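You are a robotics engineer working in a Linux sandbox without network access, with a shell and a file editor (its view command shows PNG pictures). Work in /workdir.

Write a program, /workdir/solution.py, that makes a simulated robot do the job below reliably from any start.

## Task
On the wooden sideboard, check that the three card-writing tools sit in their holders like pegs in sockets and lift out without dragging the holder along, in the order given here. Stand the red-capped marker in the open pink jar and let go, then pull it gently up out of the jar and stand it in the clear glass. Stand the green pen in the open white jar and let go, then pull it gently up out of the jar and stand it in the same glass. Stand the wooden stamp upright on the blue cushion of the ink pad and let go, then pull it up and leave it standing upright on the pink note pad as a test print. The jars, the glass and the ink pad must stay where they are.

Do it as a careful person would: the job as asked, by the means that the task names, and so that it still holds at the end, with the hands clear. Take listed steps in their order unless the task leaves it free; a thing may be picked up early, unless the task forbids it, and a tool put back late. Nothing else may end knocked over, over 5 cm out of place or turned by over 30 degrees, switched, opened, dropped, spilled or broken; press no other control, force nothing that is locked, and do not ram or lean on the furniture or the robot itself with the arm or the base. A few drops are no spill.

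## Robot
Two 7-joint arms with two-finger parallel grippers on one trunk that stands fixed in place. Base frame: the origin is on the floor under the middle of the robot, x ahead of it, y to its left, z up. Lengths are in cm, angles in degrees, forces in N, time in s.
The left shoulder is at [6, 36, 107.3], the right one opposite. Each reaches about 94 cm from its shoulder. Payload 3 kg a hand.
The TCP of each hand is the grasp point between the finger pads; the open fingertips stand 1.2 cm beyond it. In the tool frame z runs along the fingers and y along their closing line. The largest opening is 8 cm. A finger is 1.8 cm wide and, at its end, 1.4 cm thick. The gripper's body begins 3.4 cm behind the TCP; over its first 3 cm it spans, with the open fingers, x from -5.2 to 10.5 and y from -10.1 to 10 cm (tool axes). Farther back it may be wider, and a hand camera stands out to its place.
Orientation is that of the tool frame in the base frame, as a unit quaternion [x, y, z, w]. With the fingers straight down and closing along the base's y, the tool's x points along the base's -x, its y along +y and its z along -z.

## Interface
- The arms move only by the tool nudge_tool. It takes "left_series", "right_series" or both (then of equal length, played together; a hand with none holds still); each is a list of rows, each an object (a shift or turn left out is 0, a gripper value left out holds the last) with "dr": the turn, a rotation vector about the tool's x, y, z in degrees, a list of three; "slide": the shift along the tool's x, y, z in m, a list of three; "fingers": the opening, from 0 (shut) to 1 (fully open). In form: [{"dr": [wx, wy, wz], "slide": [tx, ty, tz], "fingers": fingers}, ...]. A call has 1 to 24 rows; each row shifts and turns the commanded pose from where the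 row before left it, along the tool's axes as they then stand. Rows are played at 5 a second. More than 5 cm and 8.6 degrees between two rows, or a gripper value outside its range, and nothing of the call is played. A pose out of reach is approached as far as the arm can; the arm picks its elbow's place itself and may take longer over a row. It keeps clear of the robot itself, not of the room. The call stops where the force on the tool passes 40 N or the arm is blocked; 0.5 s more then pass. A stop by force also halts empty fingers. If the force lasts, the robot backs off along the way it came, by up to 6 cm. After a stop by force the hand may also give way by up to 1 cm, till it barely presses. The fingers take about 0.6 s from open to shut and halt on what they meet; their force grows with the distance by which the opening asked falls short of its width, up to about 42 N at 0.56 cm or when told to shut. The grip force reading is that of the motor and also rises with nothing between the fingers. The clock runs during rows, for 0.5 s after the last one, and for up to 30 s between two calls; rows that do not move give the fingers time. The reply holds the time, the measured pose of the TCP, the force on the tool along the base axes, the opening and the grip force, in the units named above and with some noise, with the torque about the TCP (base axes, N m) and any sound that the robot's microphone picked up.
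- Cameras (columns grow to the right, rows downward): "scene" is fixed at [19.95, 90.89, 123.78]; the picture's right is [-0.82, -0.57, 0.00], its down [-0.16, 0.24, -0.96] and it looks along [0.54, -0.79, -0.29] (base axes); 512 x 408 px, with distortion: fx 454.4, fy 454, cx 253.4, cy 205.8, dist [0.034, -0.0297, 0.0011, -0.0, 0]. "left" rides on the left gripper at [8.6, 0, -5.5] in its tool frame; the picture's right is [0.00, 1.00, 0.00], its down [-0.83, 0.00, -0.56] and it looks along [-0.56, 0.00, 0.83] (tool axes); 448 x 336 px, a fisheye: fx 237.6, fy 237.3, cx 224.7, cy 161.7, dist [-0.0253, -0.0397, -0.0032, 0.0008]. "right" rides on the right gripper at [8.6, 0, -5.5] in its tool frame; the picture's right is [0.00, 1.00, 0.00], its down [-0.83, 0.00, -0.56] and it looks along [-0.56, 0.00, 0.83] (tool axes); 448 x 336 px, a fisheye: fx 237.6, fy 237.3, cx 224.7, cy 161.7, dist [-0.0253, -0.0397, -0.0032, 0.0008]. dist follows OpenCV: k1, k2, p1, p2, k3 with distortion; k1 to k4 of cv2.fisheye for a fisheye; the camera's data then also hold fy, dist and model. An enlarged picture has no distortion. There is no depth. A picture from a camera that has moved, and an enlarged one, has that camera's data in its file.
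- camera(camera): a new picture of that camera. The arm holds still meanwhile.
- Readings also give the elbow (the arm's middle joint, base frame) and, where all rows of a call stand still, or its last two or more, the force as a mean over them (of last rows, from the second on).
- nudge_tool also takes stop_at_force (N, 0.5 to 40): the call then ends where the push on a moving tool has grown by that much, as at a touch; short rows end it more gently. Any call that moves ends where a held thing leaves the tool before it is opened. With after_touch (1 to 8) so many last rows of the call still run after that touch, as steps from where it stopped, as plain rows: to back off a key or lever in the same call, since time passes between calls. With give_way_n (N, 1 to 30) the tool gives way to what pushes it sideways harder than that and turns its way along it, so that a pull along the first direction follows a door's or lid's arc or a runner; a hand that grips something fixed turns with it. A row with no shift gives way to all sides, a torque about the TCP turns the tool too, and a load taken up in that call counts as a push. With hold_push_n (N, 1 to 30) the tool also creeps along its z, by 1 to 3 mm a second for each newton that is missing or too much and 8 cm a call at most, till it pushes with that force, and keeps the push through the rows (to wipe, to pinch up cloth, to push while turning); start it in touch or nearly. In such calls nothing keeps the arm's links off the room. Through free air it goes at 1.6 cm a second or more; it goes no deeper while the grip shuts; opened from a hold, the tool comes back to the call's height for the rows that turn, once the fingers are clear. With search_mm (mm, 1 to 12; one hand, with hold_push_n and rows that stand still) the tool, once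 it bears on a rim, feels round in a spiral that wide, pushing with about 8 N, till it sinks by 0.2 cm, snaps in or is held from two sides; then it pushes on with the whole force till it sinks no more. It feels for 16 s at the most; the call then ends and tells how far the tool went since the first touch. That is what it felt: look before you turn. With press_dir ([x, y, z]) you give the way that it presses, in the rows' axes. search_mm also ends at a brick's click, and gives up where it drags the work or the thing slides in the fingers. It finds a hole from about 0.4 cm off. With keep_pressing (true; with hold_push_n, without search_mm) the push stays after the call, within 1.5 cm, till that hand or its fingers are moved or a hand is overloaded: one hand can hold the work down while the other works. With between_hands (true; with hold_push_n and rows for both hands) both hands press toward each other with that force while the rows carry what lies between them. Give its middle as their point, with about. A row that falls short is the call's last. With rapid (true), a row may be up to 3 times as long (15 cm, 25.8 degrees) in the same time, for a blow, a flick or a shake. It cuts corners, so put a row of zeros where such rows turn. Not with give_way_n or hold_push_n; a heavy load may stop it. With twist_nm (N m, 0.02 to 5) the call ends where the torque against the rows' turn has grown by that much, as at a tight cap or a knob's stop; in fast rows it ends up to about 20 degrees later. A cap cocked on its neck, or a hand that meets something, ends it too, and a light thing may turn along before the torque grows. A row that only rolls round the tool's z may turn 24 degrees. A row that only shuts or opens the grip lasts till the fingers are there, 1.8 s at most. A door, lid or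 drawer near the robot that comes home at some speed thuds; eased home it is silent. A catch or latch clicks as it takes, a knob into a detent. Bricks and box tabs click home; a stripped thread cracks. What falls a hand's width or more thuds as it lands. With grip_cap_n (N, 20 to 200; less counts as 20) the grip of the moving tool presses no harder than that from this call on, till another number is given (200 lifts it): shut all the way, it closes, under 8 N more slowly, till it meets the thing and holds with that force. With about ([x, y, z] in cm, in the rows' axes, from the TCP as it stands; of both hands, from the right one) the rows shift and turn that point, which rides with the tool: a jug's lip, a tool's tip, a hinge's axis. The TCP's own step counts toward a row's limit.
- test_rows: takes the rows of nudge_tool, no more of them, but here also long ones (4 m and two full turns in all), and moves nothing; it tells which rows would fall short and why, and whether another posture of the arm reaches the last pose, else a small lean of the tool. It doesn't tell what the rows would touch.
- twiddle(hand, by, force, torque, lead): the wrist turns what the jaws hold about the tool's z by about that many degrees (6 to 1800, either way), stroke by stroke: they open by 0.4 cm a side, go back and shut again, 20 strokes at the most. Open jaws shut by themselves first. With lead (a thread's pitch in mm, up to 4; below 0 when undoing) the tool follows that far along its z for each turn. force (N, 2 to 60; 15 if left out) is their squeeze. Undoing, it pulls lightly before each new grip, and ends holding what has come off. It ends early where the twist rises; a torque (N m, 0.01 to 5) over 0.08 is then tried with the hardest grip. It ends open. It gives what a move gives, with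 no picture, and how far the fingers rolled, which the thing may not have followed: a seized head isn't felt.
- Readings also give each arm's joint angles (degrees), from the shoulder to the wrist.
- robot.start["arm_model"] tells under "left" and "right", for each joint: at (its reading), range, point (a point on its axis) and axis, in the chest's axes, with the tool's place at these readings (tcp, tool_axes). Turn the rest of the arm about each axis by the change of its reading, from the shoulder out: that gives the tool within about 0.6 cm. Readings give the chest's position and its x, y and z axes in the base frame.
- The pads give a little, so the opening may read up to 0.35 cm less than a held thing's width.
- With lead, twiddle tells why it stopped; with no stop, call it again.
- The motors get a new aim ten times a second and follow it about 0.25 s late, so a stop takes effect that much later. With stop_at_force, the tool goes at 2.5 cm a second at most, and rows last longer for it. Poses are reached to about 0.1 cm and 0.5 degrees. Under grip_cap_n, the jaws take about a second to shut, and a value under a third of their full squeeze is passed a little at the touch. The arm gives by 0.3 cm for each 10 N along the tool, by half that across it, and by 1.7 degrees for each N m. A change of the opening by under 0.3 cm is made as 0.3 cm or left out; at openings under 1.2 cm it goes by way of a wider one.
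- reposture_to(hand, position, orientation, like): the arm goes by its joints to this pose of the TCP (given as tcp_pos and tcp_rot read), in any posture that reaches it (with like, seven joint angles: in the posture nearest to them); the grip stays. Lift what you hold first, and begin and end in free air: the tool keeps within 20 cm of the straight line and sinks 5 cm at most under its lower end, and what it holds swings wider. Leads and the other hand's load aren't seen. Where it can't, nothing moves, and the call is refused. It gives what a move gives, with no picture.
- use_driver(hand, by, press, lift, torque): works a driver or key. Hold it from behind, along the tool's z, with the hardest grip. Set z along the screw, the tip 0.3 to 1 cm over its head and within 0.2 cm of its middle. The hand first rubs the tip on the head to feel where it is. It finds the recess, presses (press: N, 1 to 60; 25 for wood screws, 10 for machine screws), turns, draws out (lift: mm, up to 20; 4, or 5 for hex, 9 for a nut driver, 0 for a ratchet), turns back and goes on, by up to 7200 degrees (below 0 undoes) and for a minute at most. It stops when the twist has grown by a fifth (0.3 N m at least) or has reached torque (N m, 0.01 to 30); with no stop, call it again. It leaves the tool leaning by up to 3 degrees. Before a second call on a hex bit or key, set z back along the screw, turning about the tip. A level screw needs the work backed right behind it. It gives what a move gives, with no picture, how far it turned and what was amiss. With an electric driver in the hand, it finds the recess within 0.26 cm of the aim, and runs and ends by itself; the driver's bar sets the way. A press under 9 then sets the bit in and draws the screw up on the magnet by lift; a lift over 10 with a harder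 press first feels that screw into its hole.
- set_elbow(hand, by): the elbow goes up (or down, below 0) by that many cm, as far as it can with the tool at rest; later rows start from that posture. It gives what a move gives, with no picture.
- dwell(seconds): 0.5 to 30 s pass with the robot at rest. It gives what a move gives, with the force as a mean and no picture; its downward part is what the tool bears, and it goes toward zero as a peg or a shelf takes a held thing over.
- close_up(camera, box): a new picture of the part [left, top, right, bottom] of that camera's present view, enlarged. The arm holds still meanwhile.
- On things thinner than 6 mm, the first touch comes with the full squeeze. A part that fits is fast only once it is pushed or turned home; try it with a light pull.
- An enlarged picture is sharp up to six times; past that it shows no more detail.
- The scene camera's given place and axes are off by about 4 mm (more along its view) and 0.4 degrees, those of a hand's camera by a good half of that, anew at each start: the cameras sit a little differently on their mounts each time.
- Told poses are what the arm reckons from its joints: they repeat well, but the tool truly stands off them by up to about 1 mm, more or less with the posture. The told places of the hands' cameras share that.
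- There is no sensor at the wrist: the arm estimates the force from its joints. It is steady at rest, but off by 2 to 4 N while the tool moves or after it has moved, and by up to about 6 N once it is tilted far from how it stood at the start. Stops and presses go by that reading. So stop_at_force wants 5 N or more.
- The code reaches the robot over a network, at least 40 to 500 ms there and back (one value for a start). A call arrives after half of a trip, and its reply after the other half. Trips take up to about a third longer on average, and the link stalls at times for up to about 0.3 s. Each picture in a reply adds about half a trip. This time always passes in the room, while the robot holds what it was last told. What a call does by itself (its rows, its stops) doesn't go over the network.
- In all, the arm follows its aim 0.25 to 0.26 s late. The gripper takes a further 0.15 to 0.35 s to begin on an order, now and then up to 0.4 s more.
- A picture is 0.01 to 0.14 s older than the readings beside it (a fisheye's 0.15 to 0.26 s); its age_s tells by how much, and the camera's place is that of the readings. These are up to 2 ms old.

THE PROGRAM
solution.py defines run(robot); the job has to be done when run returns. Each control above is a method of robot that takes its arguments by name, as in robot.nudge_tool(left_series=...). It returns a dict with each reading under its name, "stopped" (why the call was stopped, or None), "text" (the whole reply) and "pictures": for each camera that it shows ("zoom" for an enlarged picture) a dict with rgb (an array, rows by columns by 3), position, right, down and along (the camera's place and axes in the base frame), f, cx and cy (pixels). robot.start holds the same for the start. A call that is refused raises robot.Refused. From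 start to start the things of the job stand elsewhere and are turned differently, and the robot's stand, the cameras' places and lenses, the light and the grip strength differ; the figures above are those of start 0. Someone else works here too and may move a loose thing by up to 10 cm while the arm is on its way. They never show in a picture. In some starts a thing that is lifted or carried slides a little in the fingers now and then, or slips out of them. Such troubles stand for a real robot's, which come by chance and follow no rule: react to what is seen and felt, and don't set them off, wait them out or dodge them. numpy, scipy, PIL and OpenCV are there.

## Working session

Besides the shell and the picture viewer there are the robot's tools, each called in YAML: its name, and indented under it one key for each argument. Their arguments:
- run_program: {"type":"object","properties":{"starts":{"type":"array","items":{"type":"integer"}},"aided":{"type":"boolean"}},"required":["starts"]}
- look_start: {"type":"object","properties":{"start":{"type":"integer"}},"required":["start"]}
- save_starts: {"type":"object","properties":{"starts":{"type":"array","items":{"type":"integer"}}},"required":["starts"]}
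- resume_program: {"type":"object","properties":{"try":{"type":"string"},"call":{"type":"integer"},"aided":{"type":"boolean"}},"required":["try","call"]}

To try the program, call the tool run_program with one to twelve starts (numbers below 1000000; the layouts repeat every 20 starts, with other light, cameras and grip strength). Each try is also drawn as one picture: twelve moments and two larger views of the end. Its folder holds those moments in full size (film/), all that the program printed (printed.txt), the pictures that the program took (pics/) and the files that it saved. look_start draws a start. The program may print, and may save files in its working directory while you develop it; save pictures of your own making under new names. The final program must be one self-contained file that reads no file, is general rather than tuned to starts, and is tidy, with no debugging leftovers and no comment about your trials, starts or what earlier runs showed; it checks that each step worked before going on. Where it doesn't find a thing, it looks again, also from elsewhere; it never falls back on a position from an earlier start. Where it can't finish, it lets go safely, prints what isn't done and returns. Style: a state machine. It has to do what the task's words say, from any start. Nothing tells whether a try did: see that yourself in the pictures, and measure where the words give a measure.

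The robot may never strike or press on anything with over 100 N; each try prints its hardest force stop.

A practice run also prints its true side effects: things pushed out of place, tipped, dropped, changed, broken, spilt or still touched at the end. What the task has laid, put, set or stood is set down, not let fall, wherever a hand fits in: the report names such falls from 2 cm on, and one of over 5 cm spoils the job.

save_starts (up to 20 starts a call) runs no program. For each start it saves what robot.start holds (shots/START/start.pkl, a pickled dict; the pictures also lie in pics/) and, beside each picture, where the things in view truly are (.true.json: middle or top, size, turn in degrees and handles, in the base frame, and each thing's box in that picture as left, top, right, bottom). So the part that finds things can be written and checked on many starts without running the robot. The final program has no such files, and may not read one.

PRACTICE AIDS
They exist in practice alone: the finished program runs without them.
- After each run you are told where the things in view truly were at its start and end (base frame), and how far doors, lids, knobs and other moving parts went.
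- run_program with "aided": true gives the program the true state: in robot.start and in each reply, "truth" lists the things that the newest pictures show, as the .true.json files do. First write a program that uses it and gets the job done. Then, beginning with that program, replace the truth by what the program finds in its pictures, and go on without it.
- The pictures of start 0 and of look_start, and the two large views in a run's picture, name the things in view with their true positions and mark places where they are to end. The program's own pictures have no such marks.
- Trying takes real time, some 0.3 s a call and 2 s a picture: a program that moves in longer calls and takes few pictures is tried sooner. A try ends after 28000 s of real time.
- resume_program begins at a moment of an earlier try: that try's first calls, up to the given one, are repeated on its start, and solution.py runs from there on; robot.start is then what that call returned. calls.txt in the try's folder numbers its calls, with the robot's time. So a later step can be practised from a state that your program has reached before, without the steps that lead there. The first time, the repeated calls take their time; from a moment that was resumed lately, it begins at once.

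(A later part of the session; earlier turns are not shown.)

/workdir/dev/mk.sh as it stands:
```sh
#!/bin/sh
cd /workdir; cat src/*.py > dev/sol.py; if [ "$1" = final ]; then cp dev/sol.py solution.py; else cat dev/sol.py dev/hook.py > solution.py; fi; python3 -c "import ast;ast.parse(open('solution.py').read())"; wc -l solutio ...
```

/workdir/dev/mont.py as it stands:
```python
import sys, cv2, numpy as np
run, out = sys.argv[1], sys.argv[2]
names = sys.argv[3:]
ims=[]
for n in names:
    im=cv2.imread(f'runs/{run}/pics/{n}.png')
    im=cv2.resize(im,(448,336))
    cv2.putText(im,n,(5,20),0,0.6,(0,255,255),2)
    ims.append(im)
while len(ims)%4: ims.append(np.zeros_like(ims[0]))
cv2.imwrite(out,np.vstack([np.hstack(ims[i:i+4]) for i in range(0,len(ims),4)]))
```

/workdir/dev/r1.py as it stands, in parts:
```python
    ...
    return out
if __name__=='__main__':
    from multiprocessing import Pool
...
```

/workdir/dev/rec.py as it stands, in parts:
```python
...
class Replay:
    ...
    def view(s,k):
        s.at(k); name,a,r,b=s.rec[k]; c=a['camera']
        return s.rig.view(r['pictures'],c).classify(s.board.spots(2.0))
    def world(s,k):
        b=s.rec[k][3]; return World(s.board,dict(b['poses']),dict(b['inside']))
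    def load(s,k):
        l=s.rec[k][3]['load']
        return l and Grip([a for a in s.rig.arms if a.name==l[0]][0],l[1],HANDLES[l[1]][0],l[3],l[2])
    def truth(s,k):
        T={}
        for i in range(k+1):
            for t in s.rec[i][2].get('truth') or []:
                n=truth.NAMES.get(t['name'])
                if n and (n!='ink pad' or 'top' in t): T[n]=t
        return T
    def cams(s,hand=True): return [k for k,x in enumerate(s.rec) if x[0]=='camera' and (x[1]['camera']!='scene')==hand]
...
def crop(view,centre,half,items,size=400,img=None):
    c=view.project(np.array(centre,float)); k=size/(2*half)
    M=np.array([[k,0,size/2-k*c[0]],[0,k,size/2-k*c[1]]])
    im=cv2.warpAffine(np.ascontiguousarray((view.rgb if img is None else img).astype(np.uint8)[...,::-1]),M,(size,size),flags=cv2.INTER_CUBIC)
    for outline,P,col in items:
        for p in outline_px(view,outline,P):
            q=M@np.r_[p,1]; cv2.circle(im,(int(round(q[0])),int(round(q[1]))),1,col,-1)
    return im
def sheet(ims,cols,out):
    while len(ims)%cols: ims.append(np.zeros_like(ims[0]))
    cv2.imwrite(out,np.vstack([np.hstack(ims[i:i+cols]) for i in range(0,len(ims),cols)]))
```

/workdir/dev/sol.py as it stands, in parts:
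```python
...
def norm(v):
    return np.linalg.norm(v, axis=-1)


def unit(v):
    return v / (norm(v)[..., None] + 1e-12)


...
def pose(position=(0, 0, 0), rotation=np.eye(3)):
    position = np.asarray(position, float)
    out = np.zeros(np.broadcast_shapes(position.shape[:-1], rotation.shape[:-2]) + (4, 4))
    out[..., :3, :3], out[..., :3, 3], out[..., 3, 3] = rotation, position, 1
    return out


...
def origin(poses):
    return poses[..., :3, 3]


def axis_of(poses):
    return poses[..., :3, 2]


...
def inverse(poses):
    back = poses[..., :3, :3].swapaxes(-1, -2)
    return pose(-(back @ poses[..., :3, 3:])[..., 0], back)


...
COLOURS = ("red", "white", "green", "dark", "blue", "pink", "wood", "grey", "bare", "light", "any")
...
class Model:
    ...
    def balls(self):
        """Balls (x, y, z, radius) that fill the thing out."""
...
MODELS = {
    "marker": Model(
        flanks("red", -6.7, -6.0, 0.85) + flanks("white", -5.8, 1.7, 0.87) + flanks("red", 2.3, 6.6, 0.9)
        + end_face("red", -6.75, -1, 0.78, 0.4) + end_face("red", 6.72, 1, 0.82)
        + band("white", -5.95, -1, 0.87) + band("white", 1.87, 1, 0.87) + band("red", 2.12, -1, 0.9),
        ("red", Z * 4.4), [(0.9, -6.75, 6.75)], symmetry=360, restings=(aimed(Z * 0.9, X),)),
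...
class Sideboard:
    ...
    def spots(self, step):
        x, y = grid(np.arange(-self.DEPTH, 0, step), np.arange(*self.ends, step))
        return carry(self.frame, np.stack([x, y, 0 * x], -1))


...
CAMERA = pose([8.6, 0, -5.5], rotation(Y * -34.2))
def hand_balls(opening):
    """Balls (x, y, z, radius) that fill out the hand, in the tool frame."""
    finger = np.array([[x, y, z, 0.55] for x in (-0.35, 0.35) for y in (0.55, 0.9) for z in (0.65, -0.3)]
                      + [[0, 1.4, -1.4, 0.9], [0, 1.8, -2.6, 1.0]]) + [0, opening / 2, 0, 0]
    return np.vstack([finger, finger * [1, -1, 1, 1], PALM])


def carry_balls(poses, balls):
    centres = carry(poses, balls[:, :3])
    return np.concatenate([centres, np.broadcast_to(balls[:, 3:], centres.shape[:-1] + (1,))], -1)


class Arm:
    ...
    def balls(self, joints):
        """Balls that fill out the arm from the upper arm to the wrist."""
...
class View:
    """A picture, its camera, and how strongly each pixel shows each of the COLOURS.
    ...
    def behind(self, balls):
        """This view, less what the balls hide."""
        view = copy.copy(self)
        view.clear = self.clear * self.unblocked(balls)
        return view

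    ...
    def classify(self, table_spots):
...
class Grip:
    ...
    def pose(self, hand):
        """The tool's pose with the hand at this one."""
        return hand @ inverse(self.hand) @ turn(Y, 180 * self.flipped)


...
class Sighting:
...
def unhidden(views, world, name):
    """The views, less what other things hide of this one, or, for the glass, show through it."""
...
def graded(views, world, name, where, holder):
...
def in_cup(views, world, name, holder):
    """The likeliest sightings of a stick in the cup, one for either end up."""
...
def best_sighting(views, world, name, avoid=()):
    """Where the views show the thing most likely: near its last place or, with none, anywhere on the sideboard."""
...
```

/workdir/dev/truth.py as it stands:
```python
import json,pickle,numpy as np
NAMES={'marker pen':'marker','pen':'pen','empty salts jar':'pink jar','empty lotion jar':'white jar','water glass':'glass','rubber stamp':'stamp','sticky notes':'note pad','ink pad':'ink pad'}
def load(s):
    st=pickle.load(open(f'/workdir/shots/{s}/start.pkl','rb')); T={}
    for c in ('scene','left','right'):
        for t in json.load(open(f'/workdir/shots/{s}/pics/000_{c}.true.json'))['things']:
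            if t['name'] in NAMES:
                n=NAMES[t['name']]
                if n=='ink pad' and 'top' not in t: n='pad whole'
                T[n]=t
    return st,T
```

```bash
cd /workdir && cat src/4_vision.py
```

```text
# ------------------------------------------------------------------------------------ vision

RANDOM = np.random.default_rng(0)
WOOD = np.array([0.25, -0.05, -0.2])      # the logarithms of its red, green and blue, in neutral light


class View:
    """A picture, its camera, and how strongly each pixel shows each of the COLOURS.

    Colours are judged against the wood around them, which cancels the light and the colour cast.
    """

    def __init__(self, picture, robot_balls, correction=0.0):
        self.picture = picture
        self.eye = np.array(picture["position"], float) + correction
        self.axes = np.array([picture["right"], picture["down"], picture["along"]], float)
        self.rgb = np.asarray(picture["rgb"], np.float32)
        self.rows, self.columns = self.rgb.shape[:2]
        self.logs = np.log(cv2.GaussianBlur(self.rgb, (0, 0), 0.7) + 4)
        self.clear = self.unblocked(robot_balls)
        self.maps = None

    def project(self, points):
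        local = (points - self.eye) @ self.axes.T
        x, y, z = local[..., 0], local[..., 1], local[..., 2]
        k, radius = self.picture.get("dist"), np.hypot(x, y) + 1e-9
        if self.picture.get("model") == "fisheye":
            t = np.arctan2(radius, z)
            scale = t * np.polyval([k[3], k[2], k[1], k[0], 1], t * t) / radius
            x, y, ahead = x * scale, y * scale, t < 1.03
        else:
            ahead = z > 0.6 * radius
            x, y = x / np.maximum(z, 1e-3), y / np.maximum(z, 1e-3)
            if k is not None:
                r2 = x * x + y * y
                scale = np.polyval([k[4], k[1], k[0], 1], r2)
                x, y = (x * scale + 2 * k[2] * x * y + k[3] * (r2 + 2 * x * x),
                        y * scale + 2 * k[3] * x * y + k[2] * (r2 + 2 * y * y))
        f = self.picture["f"]
        pixels = np.stack([self.picture["cx"] + f * x, self.picture["cy"] + self.picture.get("fy", f) * y], -1)
        return np.where(ahead[..., None], pixels, -1e4).astype(np.float32)

    def unblocked(self, balls):
        """1 where the balls don't hide the view."""
        mask = np.ones((self.rows, self.columns), np.float32)
        distances = norm(balls[:, :3] - self.eye)
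        for pixel, radius, distance in zip(self.project(balls[:, :3]), balls[:, 3], distances):
            if distance > radius + 4.5 and pixel[0] > -1e4:
                size = self.picture["f"] * (radius * 1.1 + 0.4) / np.sqrt(distance ** 2 - radius ** 2)
                cv2.circle(mask, (int(pixel[0]), int(pixel[1])), int(size), 0, -1)
        return mask

    def behind(self, balls):
        """This view, less what the balls hide."""
        view = copy.copy(self)
        view.clear = self.clear * self.unblocked(balls)
        return view

    @staticmethod
    def pick(image, pixels):
        flat = pixels.reshape(-1, 2)
        block = np.resize(flat, (len(flat) // 1024 + 1, 1024, 2))
        values = cv2.remap(image, block, None, cv2.INTER_LINEAR)
        return values.reshape(-1, *image.shape[2:])[:len(flat)].reshape(pixels.shape[:-1] + image.shape[2:])

    def sees(self, pixels):
        return self.pick(self.clear, pixels) > 0.99

    def shows(self, colour, pixels):
        """How strongly the pixels show the colours with these indices."""
        return self.pick(self.maps, pixels + np.multiply.outer(colour, [0, self.rows]).astype(np.float32))

    def colour_at(self, colour, points):
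        """How strongly the points show the named colour, and whether they are seen."""
        pixels = self.project(points)
        seen = self.sees(pixels)
        return self.shows(COLOURS.index(colour), pixels) * seen, seen

    @staticmethod
    def tones(logs):
        """Lightness, redness and yellowness."""
        return logs.mean(-1), logs[..., 0] - logs[..., 1], logs[..., 1] - logs[..., 2]

    def wood(self, table_spots):
        """For each pixel, the colour of the bare top around it, with its shade and sheen."""
        pixels = self.project(table_spots)
        pixels = pixels[self.sees(pixels)]
        logs = self.pick(cv2.blur(self.logs, (3, 3)), pixels)
        _, red, yellow = self.tones(logs)
        bare = (red > 0.1) & (red < 0.5) & (yellow > -0.02) & (yellow < 0.4)
        if bare.sum() < 20:
            return np.median(self.logs) + WOOD
        bare = (np.abs(red - np.median(red[bare])) < 0.16) & (np.abs(yellow - np.median(yellow[bare])) < 0.18)
        rows, columns = grid((np.arange(21) + 0.5) * self.rows / 21, (np.arange(28) + 0.5) * self.columns / 28)
        nearest = np.argsort(norm(np.stack([columns, rows], -1)[:, None] - pixels[bare]), 1)[:, :50]
        return cv2.resize(np.median(logs[bare][nearest], 1).reshape(21, 28, 3), (self.columns, self.rows))

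    def classify(self, table_spots):
        light, red, yellow = self.tones(self.logs - self.wood(table_spots))
        neutral = ramp(-red, 0.05, 0.14) * ramp(red, -0.5, -0.38) * ramp(-yellow, -0.08, 0) * ramp(yellow, -0.4, -0.28)
        golden = ramp(yellow, 0.06, 0.15) * ramp(-yellow, -0.52, -0.4)
        burnt = ramp(self.rgb[..., 0], 225, 245)
        maps = {
            "red": ramp(red, 0.12, 0.38),
            "white": np.maximum(neutral, burnt * ramp(-yellow, -0.05, 0.03)) * ramp(light, 0.05, 0.45),
            "green": ramp(-red - 0.7 * np.maximum(yellow, 0), 0.08, 0.22) * ramp(yellow, -0.04, 0.08),
            "dark": neutral * ramp(-light, -0.45, -0.15),
            "blue": ramp(-red, 0.15, 0.3) * ramp(-yellow, 0.22, 0.36),
            "pink": np.maximum(ramp(-yellow, 0.03, 0.12) * ramp(red, -0.26, -0.16), burnt) * ramp(light, 0.15, 0.45),
            "wood": golden * ramp(red, -0.17, -0.1) * ramp(light, -1.3, -0.9),
            "grey": neutral * ramp(light, -0.5, -0.1),
            "bare": ramp(-np.abs(red), -0.2, -0.1) * ramp(-np.abs(yellow), -0.25, -0.15),
            "light": 2 * light,
            "any": 0 * light,
        }
        self.maps = np.vstack([maps[colour] for colour in COLOURS]).astype(np.float32)
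        return self

    def trace(self, outline, poses):
        """The outline's points and outward normals at these poses, and how little each is foreshortened."""
        point, along, half, radius, _, frame, _ = np.split(outline, [3, 6, 9, 10, 11, 12], 1)
        eye = carry(inverse(poses), self.eye[None])
        facing = unit(eye * [1, 1, 0])
        forward = facing * np.where((frame == MIRRORED) & (eye[..., 2:] < point[:, 2:]), -1, 1)
        point, along = (np.where(frame == FIXED, v, v[:, :1] * forward + v[:, 1:2] * np.cross(Z, facing) + v * Z)
                        for v in (point, along))
        normal = np.cross(along, unit(eye - point))
        corner = half * np.sign(normal)
        underside = (corner[..., 2:] < 0) & (eye[..., 2:] < 0)      # a box's colour doesn't go on under it
        point = point + radius * unit(normal) + np.where(underside, corner * [1, -1, 1], corner)
        return carry(poses, point), unit(normal) @ poses[:, :3, :3].swapaxes(1, 2), norm(normal)

    def match(self, outline, poses, spread):
        """For each pose and outline sample: its colour contrast, its edge strength, its weight, and if it is seen."""
        depth, colour = outline[:, 10, None], outline[:, 12]
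        point, normal, weight = self.trace(outline, poses)
        spread = max(spread, 1.5 * norm(origin(poses) - self.eye).min() / self.picture["f"])
        inner, outer = self.project(point - np.minimum(spread, depth) * normal), self.project(point + spread * normal)
        contrast = np.clip(self.shows(colour, inner) - self.shows(colour, outer), -1, 1)
        step = norm(self.pick(self.logs, inner) - self.pick(self.logs, outer))
        return contrast, step / (step + 0.3), weight, self.sees(inner) & self.sees(outer)


def agreement(views, outline, poses, spread):
    """How well the outline at each pose agrees with the views: in colour, in edges, and how much is seen."""
    contrast, edges, weight, seen = map(np.array, zip(*(view.match(outline, poses, spread) for view in views)))

    def mean(values, chosen):
        weights = weight * seen * chosen
        return (values * weights).sum((0, 2)) / np.maximum(weights.sum((0, 2)), 0.45 * chosen.sum() + 1e-9)

    colours = outline[:, 12]
    return (mean(contrast, colours != COLOURS.index("any")), mean(edges, colours >= 0),
            ((weight * seen).sum(2) / weight.sum(2)).sum(0))


def fit(views, outline, guess, about, freedom, penalty=None):
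    """The pose near the guess that agrees best with the views, by the cross-entropy method.

    freedom holds the likely shifts along and turns about the axes of the frame about.
    """
    freedom = np.asarray(freedom, float)
    mean, scatter = np.zeros(6), np.eye(6)

    def moved(steps):
        steps = steps * freedom
        return about @ pose(steps[..., :3], rotation(steps[..., 3:])) @ inverse(about) @ guess

    for spread in np.maximum(0.7 * freedom[:3].max() * 0.85 ** np.arange(14), 0.1):
        steps = mean + RANDOM.standard_normal((240, 6)) @ scatter.T
        poses = moved(steps)
        colour, edges, _ = agreement(views, outline, poses, spread)
        score = colour + 0.7 * edges - 0.004 * (steps ** 2 * (freedom > 0)).sum(1)
        best = steps[np.argsort((penalty(poses) if penalty else 0) - score)[:24]]
        covariance = 0.7 * np.cov(best.T) + 0.3 * scatter @ scatter.T
        mean, scatter = best.mean(0), np.linalg.cholesky(covariance + 1e-6 * np.eye(6))
    return moved(mean)


def mount_error(view, hand, opening):
    """How far a hand's camera sits off its given place, in the tool frame, from where it shows the fingers."""
    light, error = view.logs.mean(-1), np.zeros(3)
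    for step, count, spread in ((0.1, 9, 2.0), (0.025, 5, 1.2)):
        errors = error + step * np.stack(grid(*[np.arange(-count, count + 1)] * 3), -1)
        scores = 0
        for side in (-1, 1):
            corners = carry(hand, (FINGER_EDGE + Y * opening / 2) * [1, side, 1])
            samples = np.linspace(corners[:-1], corners[1:], 8)[1:-1]
            inward = unit(np.diff(view.project(corners), axis=0))[:, ::-1] * np.float32([side, -side]) * spread
            pixels = view.project(samples - (errors @ hand[:3, :3].T)[:, None, None])
            contrast = view.pick(light, pixels + inward) - view.pick(light, pixels - inward)
            scores = scores + np.tanh(contrast).mean((1, 2))
        error = errors[scores.argmax()]
    return error if scores.max() > 0.6 else np.zeros(3)


def aim_error(view, known):
    """How far a fixed camera seems to sit off its given place, from where it shows things at known poses."""
    errors = 0.1 * np.stack(grid(*[np.arange(-18, 19)] * 2), -1) @ view.axes[:2]
    scores = sum(np.add(*agreement([view], MODELS[name].outline, shifted(where, -errors), 0.3)[:2])
                 for name, where in known.items())
    return errors[np.argmax(scores - 0.05 * norm(errors))]


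def find_sideboard(views):
    """Finds the back edge and the near end of the top, where its wood gives way to what is darker."""
    def drop(points, outward, spread):
        total, count = 0, 0
        for view in views:
            inner, outer = (view.project(points + d * outward) for d in (-spread, spread))
            seen = view.sees(inner) & view.sees(outer)
            inside, outside = view.pick(view.logs, inner), view.pick(view.logs, outer)
            _, red, yellow = view.tones(inside)
            wooden = ramp(red, 0.1, 0.18) * ramp(yellow, 0, 0.06)
            total = total + (seen * wooden * np.clip(inside[..., 0] - outside[..., 0], -0.4, 0.4)).sum(-1)
            count = count + seen.sum(-1)
        return total, count

    def best_line(bearings, distances, spread):
        bearings, distances = grid(bearings, distances)
        normal, along = compass(bearings)[:, None], compass(bearings + 90)[:, None]
        points = normal * distances[:, None, None] + along * np.arange(-120, 120, 4.0)[:, None] + Z * Sideboard.HEIGHT
        total, count = drop(points, normal, spread)
        best = np.argmax(total / (count + 30))
        return bearings[best], distances[best]

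    bearing, distance = best_line(np.arange(-70, 71, 1.5), np.arange(65, 125, 1.0), 1.2)
    bearing, distance = best_line(bearing + np.arange(-2, 2.1, 0.25), distance + np.arange(-2, 2.1, 0.25), 0.4)
    frame = turn(Z, bearing) @ pose([distance, 0, Sideboard.HEIGHT])
    ends = np.arange(0, 110, 0.5)
    lines = ends[:, None, None] * Y - np.arange(1, Sideboard.DEPTH - 1, 1.5)[:, None] * X
    total, count = drop(carry(frame, lines), frame[:3, 1], 1.0)
    return Sideboard(frame, (-Sideboard.REACH, ends[np.argmax(total / (count + 15))]))
```

```bash
cd /workdir && cp -r src src_bak6 && dev/mk.sh
```

```text
1966 solution.py
```

run_program:
  starts: [213,333]
  aided: true

```text
start 213: the program ran to its end; ended at 477 s after 207 calls; force stops 0; side effects: none; picture: runs/024_start213/film.png
truly, at the start (base frame, cm): marker pen middle [59.7, -27.1, 82.9], turned 43.0 degrees; empty salts jar middle [71.1, -41.8, 85.4], turned 127.0 degrees; water glass middle [97.4, -41.5, 86.6], turned 49.0 degrees; pen middle [75.9, -30.4, 82.5], turned 142.0 degrees; empty lotion jar middle [86.9, -30.7, 85.4], turned -76.0 degrees; rubber stamp middle [51.8, -69.0, 85.8], turned 30.0 degrees; ink pad top [66.6, -60.1, 83.4], turned 137.0 degrees; sticky notes middle [46.9, -48.6, 82.5], turned -27.0 degrees; ink pad middle [64.1, -62.7, 82.8], turned 137.0 degrees
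truly, at the end (base frame, cm): marker pen middle [96.2, -41.5, 89.2], turned 179.0 degrees; empty salts jar middle [70.9, -41.7, 85.4], turned 126.0 degrees; water glass middle [97.4, -41.5, 86.6], turned 49.0 degrees; pen middle [95.6, -43.0, 90.0], turned 159.0 degrees; empty lotion jar middle [87.0, -30.8, 85.4], turned -76.0 degrees; rubber stamp middle [47.2, -48.7, 86.8], turned -120.0 degrees; ink pad top [66.6, -60.2, 83.4], turned 137.0 degrees; sticky notes middle [46.9, -48.6, 82.5], turned -27.0 degrees; ink pad middle [64.2, -62.8, 82.8], turned 137.0 degrees
truly, parts that move: top left sideboard drawer slides from 0 (shut) to 328 (open) mm: 0 at the start, 0 to 0 on the way, 0 at the end; middle left sideboard drawer slides from 0 (shut) to 328 (open) mm: 0 at the start, 0 to 0 on the way, 0 at the end
The marker stands in the pink jar.
The marker lifted out, and the pink jar stayed in its place.
The marker stands in the glass.
The pen stands in the white jar.
The pen lifted out, and the white jar stayed in its place.
The pen stands in the glass.
The stamp stands on the ink pad.
The stamp lifted out, and the ink pad stayed in its place.
The stamp stands on the note pad.

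start 333: the program ran to its end; ended at 522 s after 247 calls; force stops 0; side effects: none; picture: runs/024_start333/film.png
truly, at the start (base frame, cm): marker pen middle [59.7, -27.1, 82.9], turned 43.0 degrees; empty salts jar middle [71.1, -41.8, 85.4], turned 127.0 degrees; water glass middle [97.4, -41.5, 86.6], turned 49.0 degrees; pen middle [75.9, -30.4, 82.5], turned 142.0 degrees; empty lotion jar middle [86.9, -30.7, 85.4], turned -76.0 degrees; rubber stamp middle [51.8, -69.0, 85.8], turned 30.0 degrees; ink pad top [66.6, -60.1, 83.4], turned 137.0 degrees; sticky notes middle [46.9, -48.6, 82.5], turned -27.0 degrees; ink pad middle [64.1, -62.7, 82.8], turned 137.0 degrees
truly, at the end (base frame, cm): marker pen middle [96.1, -41.4, 89.1], turned 5.0 degrees; empty salts jar middle [71.0, -41.7, 85.4], turned 127.0 degrees; water glass middle [97.4, -41.5, 86.6], turned 49.0 degrees; pen middle [99.1, -41.7, 89.2], turned 40.0 degrees; empty lotion jar middle [87.1, -30.9, 85.4], turned -76.0 degrees; rubber stamp middle [47.3, -48.7, 86.8], turned 152.0 degrees; ink pad top [66.5, -60.1, 83.4], turned 137.0 degrees; sticky notes middle [46.9, -48.6, 82.5], turned -27.0 degrees; ink pad middle [64.1, -62.7, 82.8], turned 137.0 degrees
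truly, parts that move: top left sideboard drawer slides from 0 (shut) to 328 (open) mm: 0 at the start, 0 to 0 on the way, 0 at the end; middle left sideboard drawer slides from 0 (shut) to 328 (open) mm: 0 at the start, 0 to 0 on the way, 0 at the end
grasp: the fingers closed to 1.0 cm, which isn't the marker
lift: the right hand ended 4.9 cm and 0 degrees short (stopped in row 10 (right hand): the held thing left the tool; the commanded pose is now the measured one)
The marker stands in the pink jar.
The marker lifted out, and the pink jar stayed in its place.
The marker stands in the glass.
The pen stands in the white jar.
The pen lifted out, and the white jar stayed in its place.
The pen stands in the glass.
lift: the right hand ended 4.5 cm and 0 degrees short (stopped in row 10 (right hand): the held thing left the tool; the commanded pose is now the measured one)
The stamp stands on the ink pad.
The stamp lifted out, and the ink pad stayed in its place.
The stamp stands on the note pad.
```

```bash
cd /workdir && cp dev/final_v2.py solution.py && cat dev/lib.py | head -40; sed -n '/^def viewpoints/,/^def [a-z_]*(.*/p' dev/sol.py; grep -n "def cup_seats" -A45 dev/sol.py
```

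```text
import glob,sys,types
sys.path.insert(0,'/workdir/dev')
def source(): return ''.join(open(f).read() for f in sorted(glob.glob('/workdir/src/*.py')))
open('/workdir/dev/sol.py','w').write(source())
from sol import *
import truth, pickle, time
def tool_of(r,h): return pose(r[h+'_tcp_pos'],Rotation.from_quat(r[h+'_tcp_rot']).as_matrix())
def robot_balls(st,r=None):
    r=r or st
    return np.vstack([b for h in ('left','right') for b in (Arm(h,st).balls(np.array(r[h+'_joint angles'])),carry_balls(tool_of(r,h),hand_balls(r[h+'_grip_width'])))])
def true_pose(n,t,H=82.0):
    c=np.array(t.get('centre',t.get('top')),float); c[2]=H
    return pose(c)@turn(Z,t['yaw'])@MODELS[n].restings[0]
def true_world(s):
    st,T=truth.load(s)
    b=find_sideboard([View(p,robot_balls(st)) for p in st['pictures'].values()])
    w=World(b,{n:true_pose(n,T[n]) for n in MODELS})
    spots=b.spots(2.0); vs=[View(p,robot_balls(st)).classify(spots) for p in st['pictures'].values()]
    w.clutter=spots[np.max([v.colour_at('bare',spots)[0] for v in vs],0)<0.3]
    return st,w,[Arm(h,st) for h in ('left','right')]
def describe(g):
    f=g[:3,:3].T@-Z
    return 's%.1f b%d'%(g[2,3],round(np.degrees(np.arctan2(f[0],f[2]))))
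def rest_of(w,n,h,seat):
    cup=MODELS[h]; base=origin(w.poses[h]); d=unit(axis_of(seat)*[1,1,0]); r=MODELS[n].radius
    return standing(n,base-(cup.bore-r)*d+Z*(cup.floor+.2),base+(cup.mouth-r)*d+Z*cup.top)
def plan_steps(w,arms,steps,tries=4):
    out=''
    for n,h in steps:
        for k in range(tries):
            t=time.time()
            seats=cup_seats(w,arms,n,h) if h in CUPS else pad_seats(w,h)
            p=best_pick(arms,w,n,seats,lambda p:0)
            if p is None:
                s2=spare_seats(w,arms,n,w.poses[h]); p2=best_pick(arms,w,n,s2,lambda p:0)
                if p2 is None: return out+' |FAIL '+n+' '+h
                pl=best_place(w,p2.grip,s2); w.poses[n]=pl.seat; w.inside.pop(n,None)
                r=at_rest(w,n,pl.seat,None); w.poses[n]=pl.seat if r is None else r
                out+=' |STAGE %s w%.1f %s %.1f+%.1f ->%s %s %.0fs'%(p2.grip.arm.name[0],p2.grip.handle.width,describe(p2.grip.hand),p2.cost,pl.cost,origin(pl.seat).round()[:2],'up' if axis_of(pl.seat)[2]>.9 else 'lying',time.time()-t); continue
            pl=best_place(w,p.grip,seats)
def viewpoints(arm, world, target, skip, joints, load, rival, slant, nearest, shun):
    """Postures from which the arm's camera looks at the target point, best first.

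    slant and nearest are the preferred angle from the vertical and distance; shun holds places from whose
    directions not to look.
    """
    sideways = (0,) if load is None else (-24, 24)
    bearing, zenith, farther, pitch, yaw = grid(np.arange(0, 360, 20), (15, 30, 45, 58), (0, 7), (0, 18), sideways)
    sight = turn(Z, bearing) @ turn(Y, 180 - zenith)
    eyes = target - (nearest + farther[:, None]) * axis_of(sight)
    tools = pose(eyes) @ sight @ turn(Y, -pitch) @ turn(X, yaw) @ inverse(CAMERA)
    line = eyes[:, None] + np.linspace(0.3, 1, 12)[:, None] * (target - eyes)[:, None]
    hidden = world.gap(np.concatenate([line, np.zeros(line.shape[:2] + (1,))], -1), skip, top=False)
    postures, met = arm.solve(tools)
    room = room_for(arm, world, postures, 8.0, load, rival)
    costs = (np.abs(zenith - slant) / 20 + farther / 14 + pitch / 60 + 2 * ramp(-hidden, -3, 0)
             + norm(postures - joints) / 150 + ramp(-arm.slack(postures), -20, 0) + ramp(-room, -6, -2))
    for eye in shun:
        costs += 5 * ramp(unit(eyes - target) @ unit(eye - target), np.cos(np.radians(60)), np.cos(np.radians(15)))
    return [postures[i] for i in np.argsort(costs) if met[i] and room[i] > 2][:5]


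def rest_posture(arm, board, eye):
871:def cup_seats(world, arms, name, holder):
872-    """Seats for a stick in a cup: leaning a little, clear of a stick that is there already."""
873-    cup, base = MODELS[holder], origin(world.poses[holder])
874-    floor_room, mouth_room = cup.bore - MODELS[name].radius, cup.mouth - MODELS[name].radius
875-    guests = [guest for guest in world.guests(holder) if guest != name]
876-    bearings = np.arange(0, 360, 30)
877-    if guests:
878-        low, high = grid(bearings, bearings)
879-        feet, mouths = 0.72 * floor_room * compass(low), 0.55 * mouth_room * compass(high)
880-    else:
881-        feet, mouths = -0.55 * floor_room * compass(bearings), 0.2 * mouth_room * compass(bearings)
882-    feet, mouths = base + feet + Z * cup.floor, base + mouths + Z * cup.top
883-    poses = standing(name, feet, mouths)
884-    hovers = shifted(poses, mouths + OVER_RIM * Z - feet)
885-    if guests:
886-        path = np.stack([shifted(poses, f * (origin(hovers) - origin(poses))) for f in (0, 0.3, 0.6)], 1)
887-        only = World(world.board, {n: world.poses[n] for n in guests})
888-        costs = -3 * only.gap(carry_balls(path, MODELS[name].balls()), top=False).min(1)
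889-        best = np.argsort(costs)[:12]
890-        poses, hovers, costs = poses[best], hovers[best], costs[best] - costs.min()
891-    else:
892-        rests = standing(name, base - floor_room * compass(bearings) + Z * cup.floor,
893-                         base + mouth_room * compass(bearings) + Z * cup.top)
894-        tops = origin(rests) + 5 * axis_of(rests)
895-        reach = np.min([norm(tops - arm.shoulder) for arm in arms], 0)
896-        room = world.gap(np.hstack([tops - 4 * Z, np.zeros((len(tops), 1))])[:, None], (name, holder), top=False)
897-        costs = 2 * ramp(-room, -10, -2) + (holder != "glass") * 5 * ramp(reach, 82, 96)
898-    rolls = turn(Z, ROLLS)
899-    return Seats(holder, (poses[:, None] @ rolls).reshape(-1, 4, 4), (hovers[:, None] @ rolls).reshape(-1, 4, 4),
900-                 np.repeat(costs, len(ROLLS)))
901-
902-
903-def pad_seats(world, holder):
904-    """Seats for the stamp on a pad, with its whole foot on the cushion or the paper."""
905-    half_turns = np.arange(0, 360, 180 if holder == "ink pad" else 90)
906-    along, yaw, half = grid((-0.8, 0, 0.8) if holder == "ink pad" else (0,), (-14, -7, 0, 7, 14), half_turns)
907-    poses = world.poses[holder] @ pose(np.outer(along, X) + Z * MODELS[holder].floor) @ turn(Z, yaw + half)
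908-    return Seats(holder, poses, shifted(poses, 3.5 * Z), (yaw / 11) ** 2 + np.abs(along))
909-
910-
911-def free_room(world, spots):
912-    """How far these spots on the top are from all things and from its edges."""
913-    room = np.minimum(world.gap(np.hstack([spots, 0 * spots[:, :1]])[:, None], top=False), world.board.inset(spots) + 1)
914-    return np.minimum(room, norm(spots[:, None] - np.reshape(world.clutter, (-1, 3))).min(1, initial=np.inf) + 3)
915-
916-
```

```bash
cd /workdir && for r in 024_start213 024_start333; do grep -n "CHECK ('pen', 'glass')" -B6 -A12 runs/$r/log.txt | cut -c1-150; done
```

```text
122- 282.0 c121 SET_DOWN ('pen', 'glass') cpu 53
123- 291.3 c124    stopped: stopped in row 17 (right hand): the force on the tool changed by as much as was asked; the commanded pose now lies on the 
124- 298.3 c127    seated err [ 0.1  0.1 -0.5] yaw 102/146 slope 88/92 vs seat [ 0.1 -0.1 -0.4] [83.3, 97.5]
125- 298.3 c127 LET_GO ('pen', 'glass') cpu 53
126- 301.2 c128      note pen in glass score 0.00 seen 0.0 blur inf err [ 1.1 -0.5 -0.3] yaw 102/149 slope 88/102
127- 301.2 c129    TRUTH pen moved 0.7 [ 96.3 -42.9  90.2] -> [ 95.6 -43.   90. ] yaw 149.0 159.0 tilt 107
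128: 305.4 c129 CHECK ('pen', 'glass') cpu 53
129- 307.3 c131      note pen in glass score 0.70 seen 1.0 blur inf err [ 0.6  0.2 -0.3] yaw 163/159 slope 66/107
130- 313.3 c133      note pen in glass score 0.46 seen 2.0 blur inf err [ 0.3  0.1 -0.3] yaw 159/159 slope 68/107
131- 320.2 c136      note pen in glass score 0.58 seen 2.0 blur inf err [ 1.2  0.5 -0.5] yaw -169/159 slope 63/107
132- 320.2 c136      note pen in glass score 0.58 seen 2.0 blur 34 err [ 1.2  0.5 -0.5] yaw -169/159 slope 63/107
133- 320.2 c136     measured pen True
134- 320.2 c136 CHOOSE ('pen', 'glass') cpu 59
135- 325.2 c138      note note pad in None score 1.25 seen 1.0 blur 54 err [-0.1  0.   0. ] dyaw 0
136- 325.2 c138      note stamp in None score 1.01 seen 1.0 blur 33 err [-0.1 -0.1  0. ] dyaw 0 tilt 0/0
137- 325.2 c138      note ink pad in None score 0.71 seen 1.0 blur inf err [-0.  -0.5  0. ] dyaw 0
138- 325.2 c138      note ink pad in None score 0.71 seen 1.0 blur 34 err [-0.1 -0.5  0. ] dyaw 0
139- 325.2 c138     measured ink pad True
140- 328.6 c140      note stamp in None score 1.01 seen 1.0 blur inf err [0. 0. 0.] dyaw 0 tilt 0/0
168- 319.2 c147    place 1.0 glass SET_DOWN
169- 319.2 c147 SET_DOWN ('pen', 'glass') cpu 63
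170- 326.9 c150    stopped: stopped in row 16 (right hand): the force on the tool changed by as much as was asked; the commanded pose now lies on the 
171- 332.8 c153    seated err [ 0.2  0.1 -0.2] yaw 105/29 slope 88/89 vs seat [-0.  -0.  -0.1] [83.3, 97.5]
172- 332.8 c153 LET_GO ('pen', 'glass') cpu 63
173- 335.5 c154      note pen in glass score 0.00 seen 0.0 blur inf err [-1.8 -1.7  1. ] yaw 105/40 slope 88/89
174: 339.5 c155 CHECK ('pen', 'glass') cpu 63
175- 341.5 c157      note pen in glass score 1.00 seen 1.0 blur inf err [-0.   0.1  0.2] yaw 64/40 slope 60/89
176- 348.0 c161      note pen in glass score 1.00 seen 1.8 blur inf err [ 0.1 -0.2 -0.2] yaw 41/40 slope 55/89
177- 348.0 c161      note pen in glass score 0.99 seen 1.8 blur 34 err [ 0.1 -0.2 -0.2] yaw 41/40 slope 54/89
178- 348.0 c161     measured pen True
179- 348.0 c161 CHOOSE ('pen', 'glass') cpu 67
180- 355.0 c165      note stamp in None score 0.96 seen 1.0 blur 32 err [-0. -0.  0.] dyaw 0 tilt 0/0
181- 355.0 c165      note ink pad in None score 0.70 seen 1.0 blur inf err [0.7 0.1 0. ] dyaw 0
182- 355.0 c165      note ink pad in None score 0.70 seen 1.0 blur 34 err [0.7 0.1 0. ] dyaw 0
183- 355.0 c165     measured ink pad True
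184- 358.0 c167      note stamp in None score 0.97 seen 1.0 blur inf err [0.2 0.1 0. ] dyaw 0 tilt 0/0
185- 358.0 c167      note stamp in None score 0.97 seen 1.0 blur 34 err [0.2 0.1 0. ] dyaw 0 tilt 0/0
186- 358.0 c167     measured stamp True
```

```bash
cd /workdir && export OMP_NUM_THREADS=1 && cat > dev/u1.py <<'E'
from rec import *
import json
R=Replay('024_start333')
def view_of(run,n):
    p=json.load(open(f'/workdir/runs/{run}/pics/{n}.json')); p['rgb']=cv2.imread(f'/workdir/runs/{run}/pics/{n}.png')[...,::-1]
    cam=pose(p['position'],np.array([p['right'],p['down'],p['along']]).T)
    hand=cam@inverse(CAMERA)
    return View(p,carry_balls(hand,hand_balls(6.0)),hand[:3,:3]@R.rig.camera_errors['right']).classify(R.board.spots(2.0))
if __name__=='__main__':
    w=R.world(157); print(w.inside, CAMERA)
    for run,names in (('023_start333',[153,156,161]),('021_start213',[204,206,211])):
        vs=[view_of(run,f'{n}_right') for n in names]
        w=R.world(157)
        m=best_sighting(unhidden(vs,w,'marker'),w,'marker'); print('marker',m.holder,round(m.score,2),origin(m.pose).round(1)); w.poses['marker']=m.pose
        ims=[]
        for v in vs:
            for lab,vv in (('unh',unhidden([v],w,'pen')),('mask',[v.behind(carry_balls(m.pose,MODELS['marker'].balls()))])):
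                s=max(in_cup(vv,w,'pen','glass'),key=lambda s:s.score,default=Sighting(pose())); print(run,lab,round(s.score,2),round(s.seen,2),origin(s.pose).round(1),axis_of(s.pose).round(2))
            ims.append(crop(v,[97,-42,91],50,[]))
            g=v.maps[COLOURS.index('green')*v.rows:(COLOURS.index('green')+1)*v.rows]
            ims.append(crop(v,[97,-42,91],50,[],img=np.repeat(255*g[...,None],3,2)))
        sheet(ims,6,f'/tmp/u_{run}.png')
    cv2.imwrite('/tmp/u.png',cv2.resize(np.vstack([cv2.imread(f'/tmp/u_{r}.png') for r in ('023_start333','021_start213')]),None,fx=.75,fy=.75))
E
cd dev && python3 u1.py
```

```text
{'pink jar': None, 'white jar': None, 'glass': None, 'ink pad': None, 'note pad': None, 'stamp': None, 'marker': 'glass', 'pen': 'glass'} [[ 0.82708057  0.         -0.56208338  8.6       ]
 [ 0.          1.          0.          0.        ]
 [ 0.56208338  0.          0.82708057 -5.5       ]
 [ 0.          0.          0.          1.        ]]
marker glass 0.97 [ 96.1 -41.6  89.2]
023_start333 unh 0.49 1.0 [ 96.3 -43.4  89.1] [-0.53 -0.19  0.83]
023_start333 mask 0.25 0.54 [ 95.5 -42.5  89.8] [-0.1  -0.38  0.92]
023_start333 unh 0.25 1.0 [ 97.7 -41.4  89.9] [-0.18  0.29  0.94]
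023_start333 mask 0.25 0.55 [ 96.1 -38.8  90.3] [-0.06 -0.02  1.  ]
023_start333 unh 0.63 1.0 [ 96.7 -42.9  89.2] [-0.53 -0.2   0.83]
023_start333 mask 0.27 0.53 [ 94.7 -43.4  90.2] [-0.02 -0.12  0.99]
marker glass 0.94 [ 96.3 -41.1  89. ]
021_start213 unh 0.29 1.0 [ 96.5 -42.8  89.3] [ 0.51  0.14 -0.85]
021_start213 mask 0.27 0.73 [ 95.3 -43.   90.1] [-0.24 -0.1   0.96]
021_start213 unh 0.26 1.0 [ 97.4 -41.2  89.9] [-0.22  0.25  0.94]
021_start213 mask 0.25 0.49 [ 96.1 -39.3  90.2] [-0.07  0.07  1.  ]
021_start213 unh 0.54 1.0 [ 95.9 -42.9  89.1] [-0.53 -0.09  0.85]
021_start213 mask 0.25 0.52 [ 95.6 -43.1  90.1] [-0.23  0.02  0.97]
```

View /tmp/u.png

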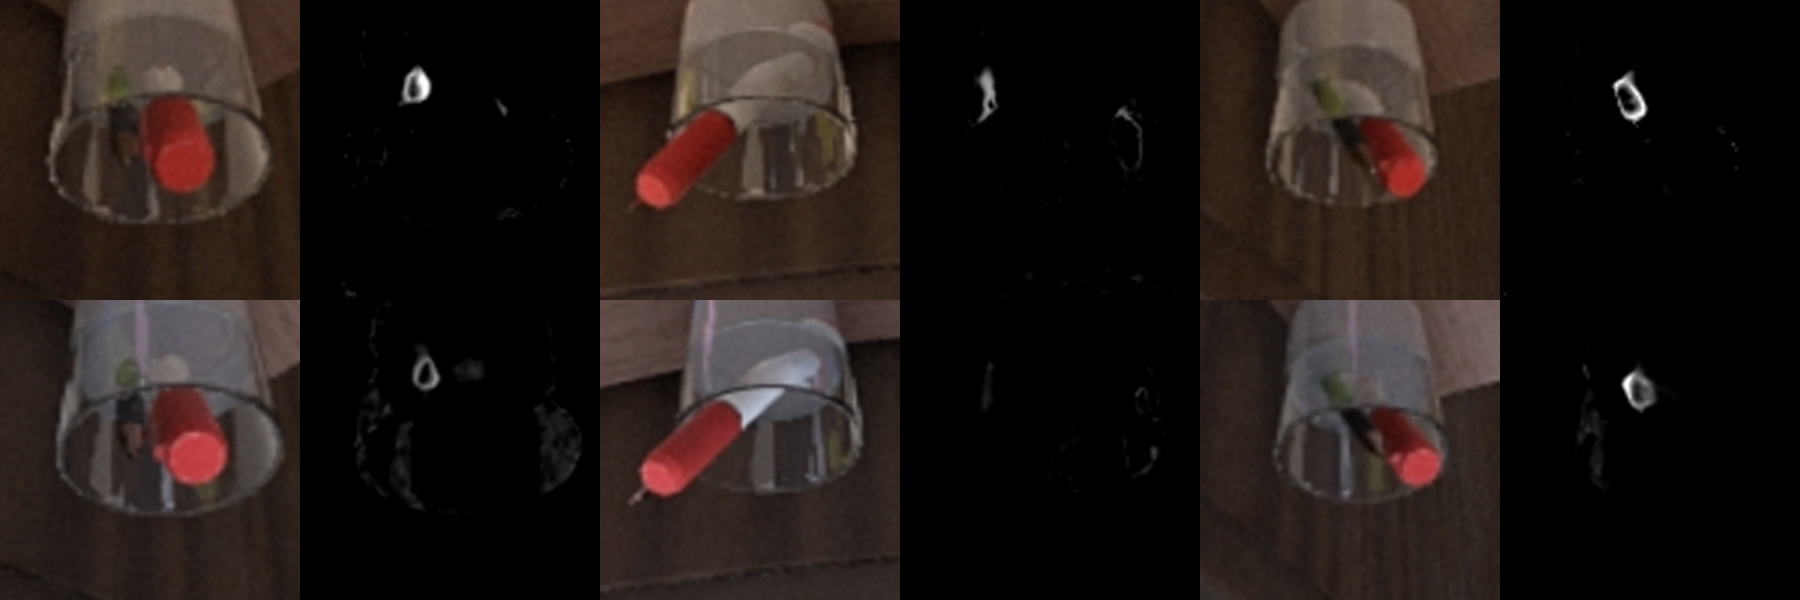

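```bash
cd /workdir && ls runs/022_start204/pics/*_left.png | xargs -n1 basename | tr '\n' ' '; grep -l "pen isn't where" runs/*/printed.txt | tr '\n' ' '; echo; grep -l "marker isn't where" runs/0{18,19,20,21,22,23,24}*/printed.txt | tr '\n' ' '; python3 dev/mont.py 023_start332 /tmp/m1.png 154_left 160_left 164_left 166_left 171_left 173_left 176_left 181_left; grep -B12 -A3 "SETBACK grasp" runs/024_start333/log.txt | cut -c1-170
```

```text
000_left.png 005_left.png 008_left.png 010_left.png 013_left.png 017_left.png 024_left.png 030_left.png 036_left.png 043_left.png 046_left.png 048_left.png 052_left.png 060_left.png 066_left.png 072_left.png 079_left.png 081_left.png 084_left.png 086_left.png 091_left.png 101_left.png 103_left.png 107_left.png 116_left.png 119_left.png 122_left.png 128_left.png 133_left.png 138_left.png 146_left.png 150_left.png 153_left.png 159_left.png 162_left.png 166_left.png 170_left.png 177_left.png 182_left.png 187_left.png 193_left.png 196_left.png 200_left.png 265_left.png 269_left.png 271_left.png 274_left.png runs/018_start100/printed.txt runs/021_start213/printed.txt runs/022_start204/printed.txt runs/023_start332/printed.txt 
runs/022_start202/printed.txt runs/023_start334/printed.txt 
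```

View /tmp/m1.png

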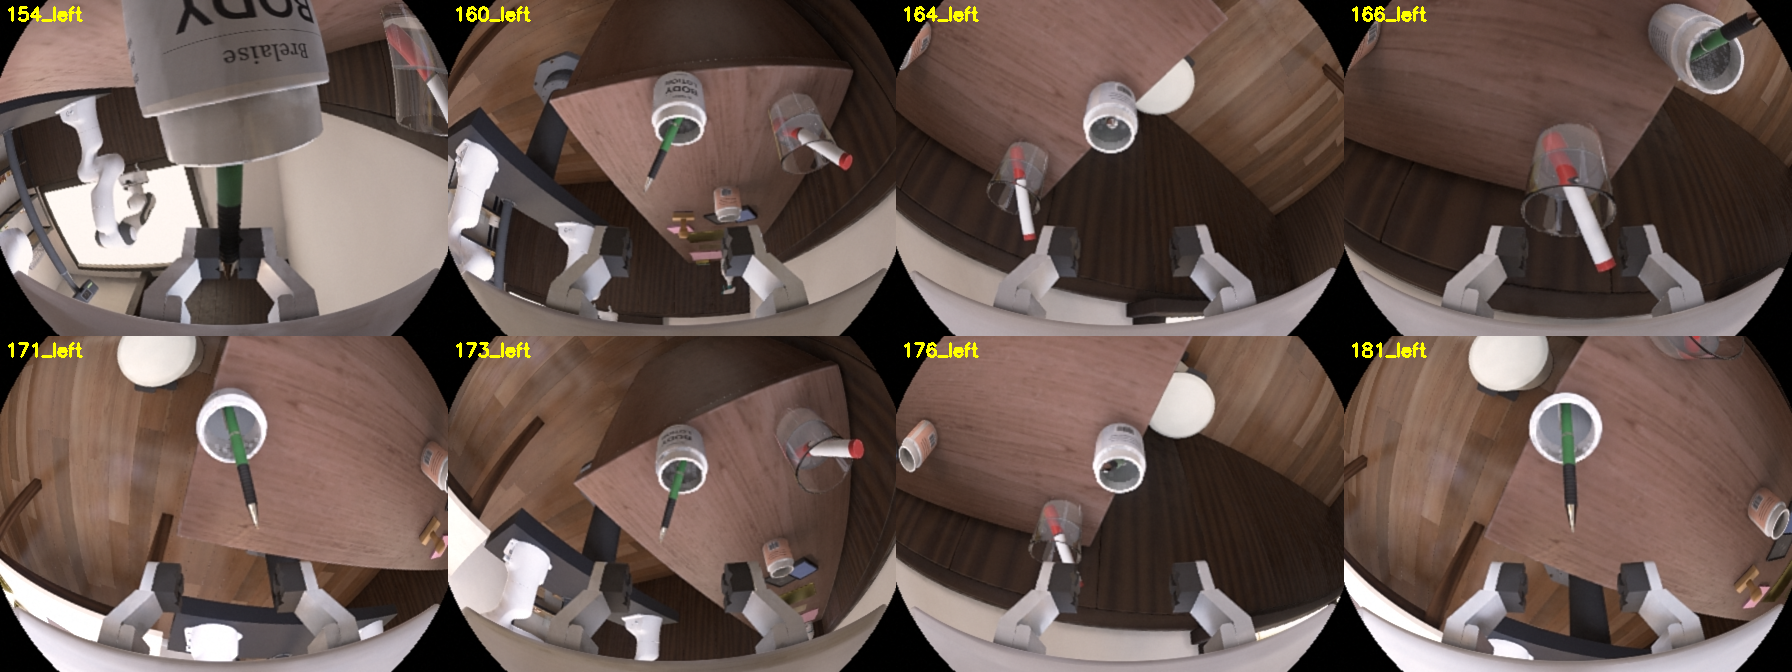

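```bash
cd /workdir && export OMP_NUM_THREADS=1 && ls runs/*/rec.pkl | cut -d/ -f2 | tr '\n' ' '; cat > dev/u2.py <<'E'
from rec import *
import re,os,sys
runs=sorted(r for r in os.listdir('/workdir/runs') if os.path.exists(f'/workdir/runs/{r}/rec.pkl') and r[:3]>='016')[int(sys.argv[1])::2]
for run in runs:
    try: R=Replay(run)
    except Exception as e: print(run,'skip',e); continue
    lines=open(f'/workdir/runs/{run}/log.txt').read().split('\n')
    for i,l in enumerate(lines):
        m=re.search(r"c(\d+)\s+CHECK \('(marker|pen)', '(.*?)'\)",l)
        if not m: continue
        k0,n,h=int(m.group(1)),m.group(2),m.group(3)
        ks=[k for k in R.cams() if k>k0][:2]
        if len(ks)<2: continue
        try: t=R.truth(ks[1])[n]
        except KeyError: continue
        vs=[R.view(k) for k in ks]; w=R.world(ks[0])
        if w.inside.get(n)!=h: continue
        vs=unhidden(vs,w,n)
        al=[max(in_cup([v],w,n,h),key=lambda s:s.score,default=Sighting(pose())) for v in vs]
        p=max(in_cup(vs,w,n,h),key=lambda s:s.score,default=Sighting(pose()))
        per=[graded([v],w,n,p.pose,h).score for v in vs]
        ang=[np.degrees(np.arccos(abs(unit(v.eye-origin(p.pose))@axis_of(p.pose)))) for v in vs]
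        e=lambda s:norm(origin(s.pose)-t['centre'])
        print(run[:3]+run[9:],n,h.split()[0],'pair %.2f err %.1f'%(p.score,e(p)),'per %.2f %.2f'%tuple(per),'ang %d %d'%tuple(ang),'alone %.2f %.2f'%(al[0].score,al[1].score),'err %.1f %.1f'%(e(al[0]),e(al[1])),flush=True)
E
cd dev; (python3 u2.py 0 > /tmp/u2a.txt 2>&1 &) ; timeout 560 python3 u2.py 1 > /tmp/u2b.txt 2>&1; sleep 15; cat /tmp/u2a.txt /tmp/u2b.txt | wc -l; cat /tmp/u2a.txt /tmp/u2b.txt | awk '$7>0.7 || $9<0.55 || $10<0.55'
```

```text
007_start0 008_start1 008_start2 008_start3 008_start4 008_start5 008_start6 009_start1 009_start10 009_start11 009_start12 009_start13 009_start14 009_start15 009_start5 009_start6 009_start7 009_start8 009_start9 011_start5 012_start5 013_start10 013_start12 013_start13 013_start16 013_start17 013_start18 013_start19 013_start20 013_start22 013_start23 013_start24 013_start5 014_start2 014_start3 015_start60 015_start61 015_start62 015_start63 015_start64 015_start65 015_start66 015_start67 015_start68 015_start69 015_start70 015_start71 016_start72 016_start73 016_start74 016_start75 016_start76 016_start77 016_start78 016_start79 016_start80 016_start81 016_start85 016_start86 017_start73 017_start76 017_start80 017_start82 017_start83 017_start84 017_start87 017_start88 017_start89 017_start90 017_start91 017_start93 019_start100 019_start101 019_start103 019_start105 020_start110 020_start111 020_start112 020_start113 020_start114 020_start115 020_start116 020_start117 020_start118 020_start119 020_start121 020_start123 024_start213 024_start333 168
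01674 pen white pair 1.13 err 1.1 per 1.00 1.23 ang 19 35 alone 1.16 1.23 err 0.6 0.4
01680 pen white pair 0.85 err 0.2 per 0.52 1.17 ang 59 74 alone 0.51 1.23 err 1.5 0.8
01685 pen glass pair 0.79 err 0.3 per 1.19 0.32 ang 73 48 alone 1.19 0.43 err 0.4 1.0
01773 pen white pair 0.89 err 0.4 per 1.15 0.19 ang 67 16 alone 1.22 0.28 err 2.1 0.7
01789 pen white pair 0.48 err 0.6 per 0.58 0.13 ang 58 7 alone 0.70 0.66 err 1.4 0.8
019100 pen white pair 0.83 err 0.5 per 0.45 1.24 ang 73 56 alone 0.67 1.24 err 3.0 0.9
019103 pen white pair 0.77 err 0.4 per 0.38 1.15 ang 72 75 alone 1.10 1.17 err 2.7 0.5
024213 pen glass pair 0.33 err 0.9 per 0.46 0.21 ang 38 41 alone 0.67 0.31 err 0.2 1.8
01673 pen glass pair 0.25 err 2.3 per 0.25 0.25 ang 18 38 alone 0.25 0.25 err 2.4 1.7
01675 pen glass pair 0.23 err 1.7 per 0.25 0.22 ang 15 38 alone 0.53 0.25 err 1.4 2.4
01776 pen white pair 0.87 err 0.5 per 0.51 1.22 ang 67 76 alone 0.67 1.24 err 2.0 1.3
01782 marker glass pair 0.78 err 0.3 per 1.01 0.50 ang 47 28 alone 1.01 0.56 err 0.4 0.3
01793 pen white pair 0.87 err 0.4 per 1.13 0.43 ang 66 19 alone 1.22 0.31 err 2.5 0.7
024333 pen white pair 0.93 err 0.3 per 1.18 0.30 ang 61 18 alone 1.22 0.25 err 2.0 0.3
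```

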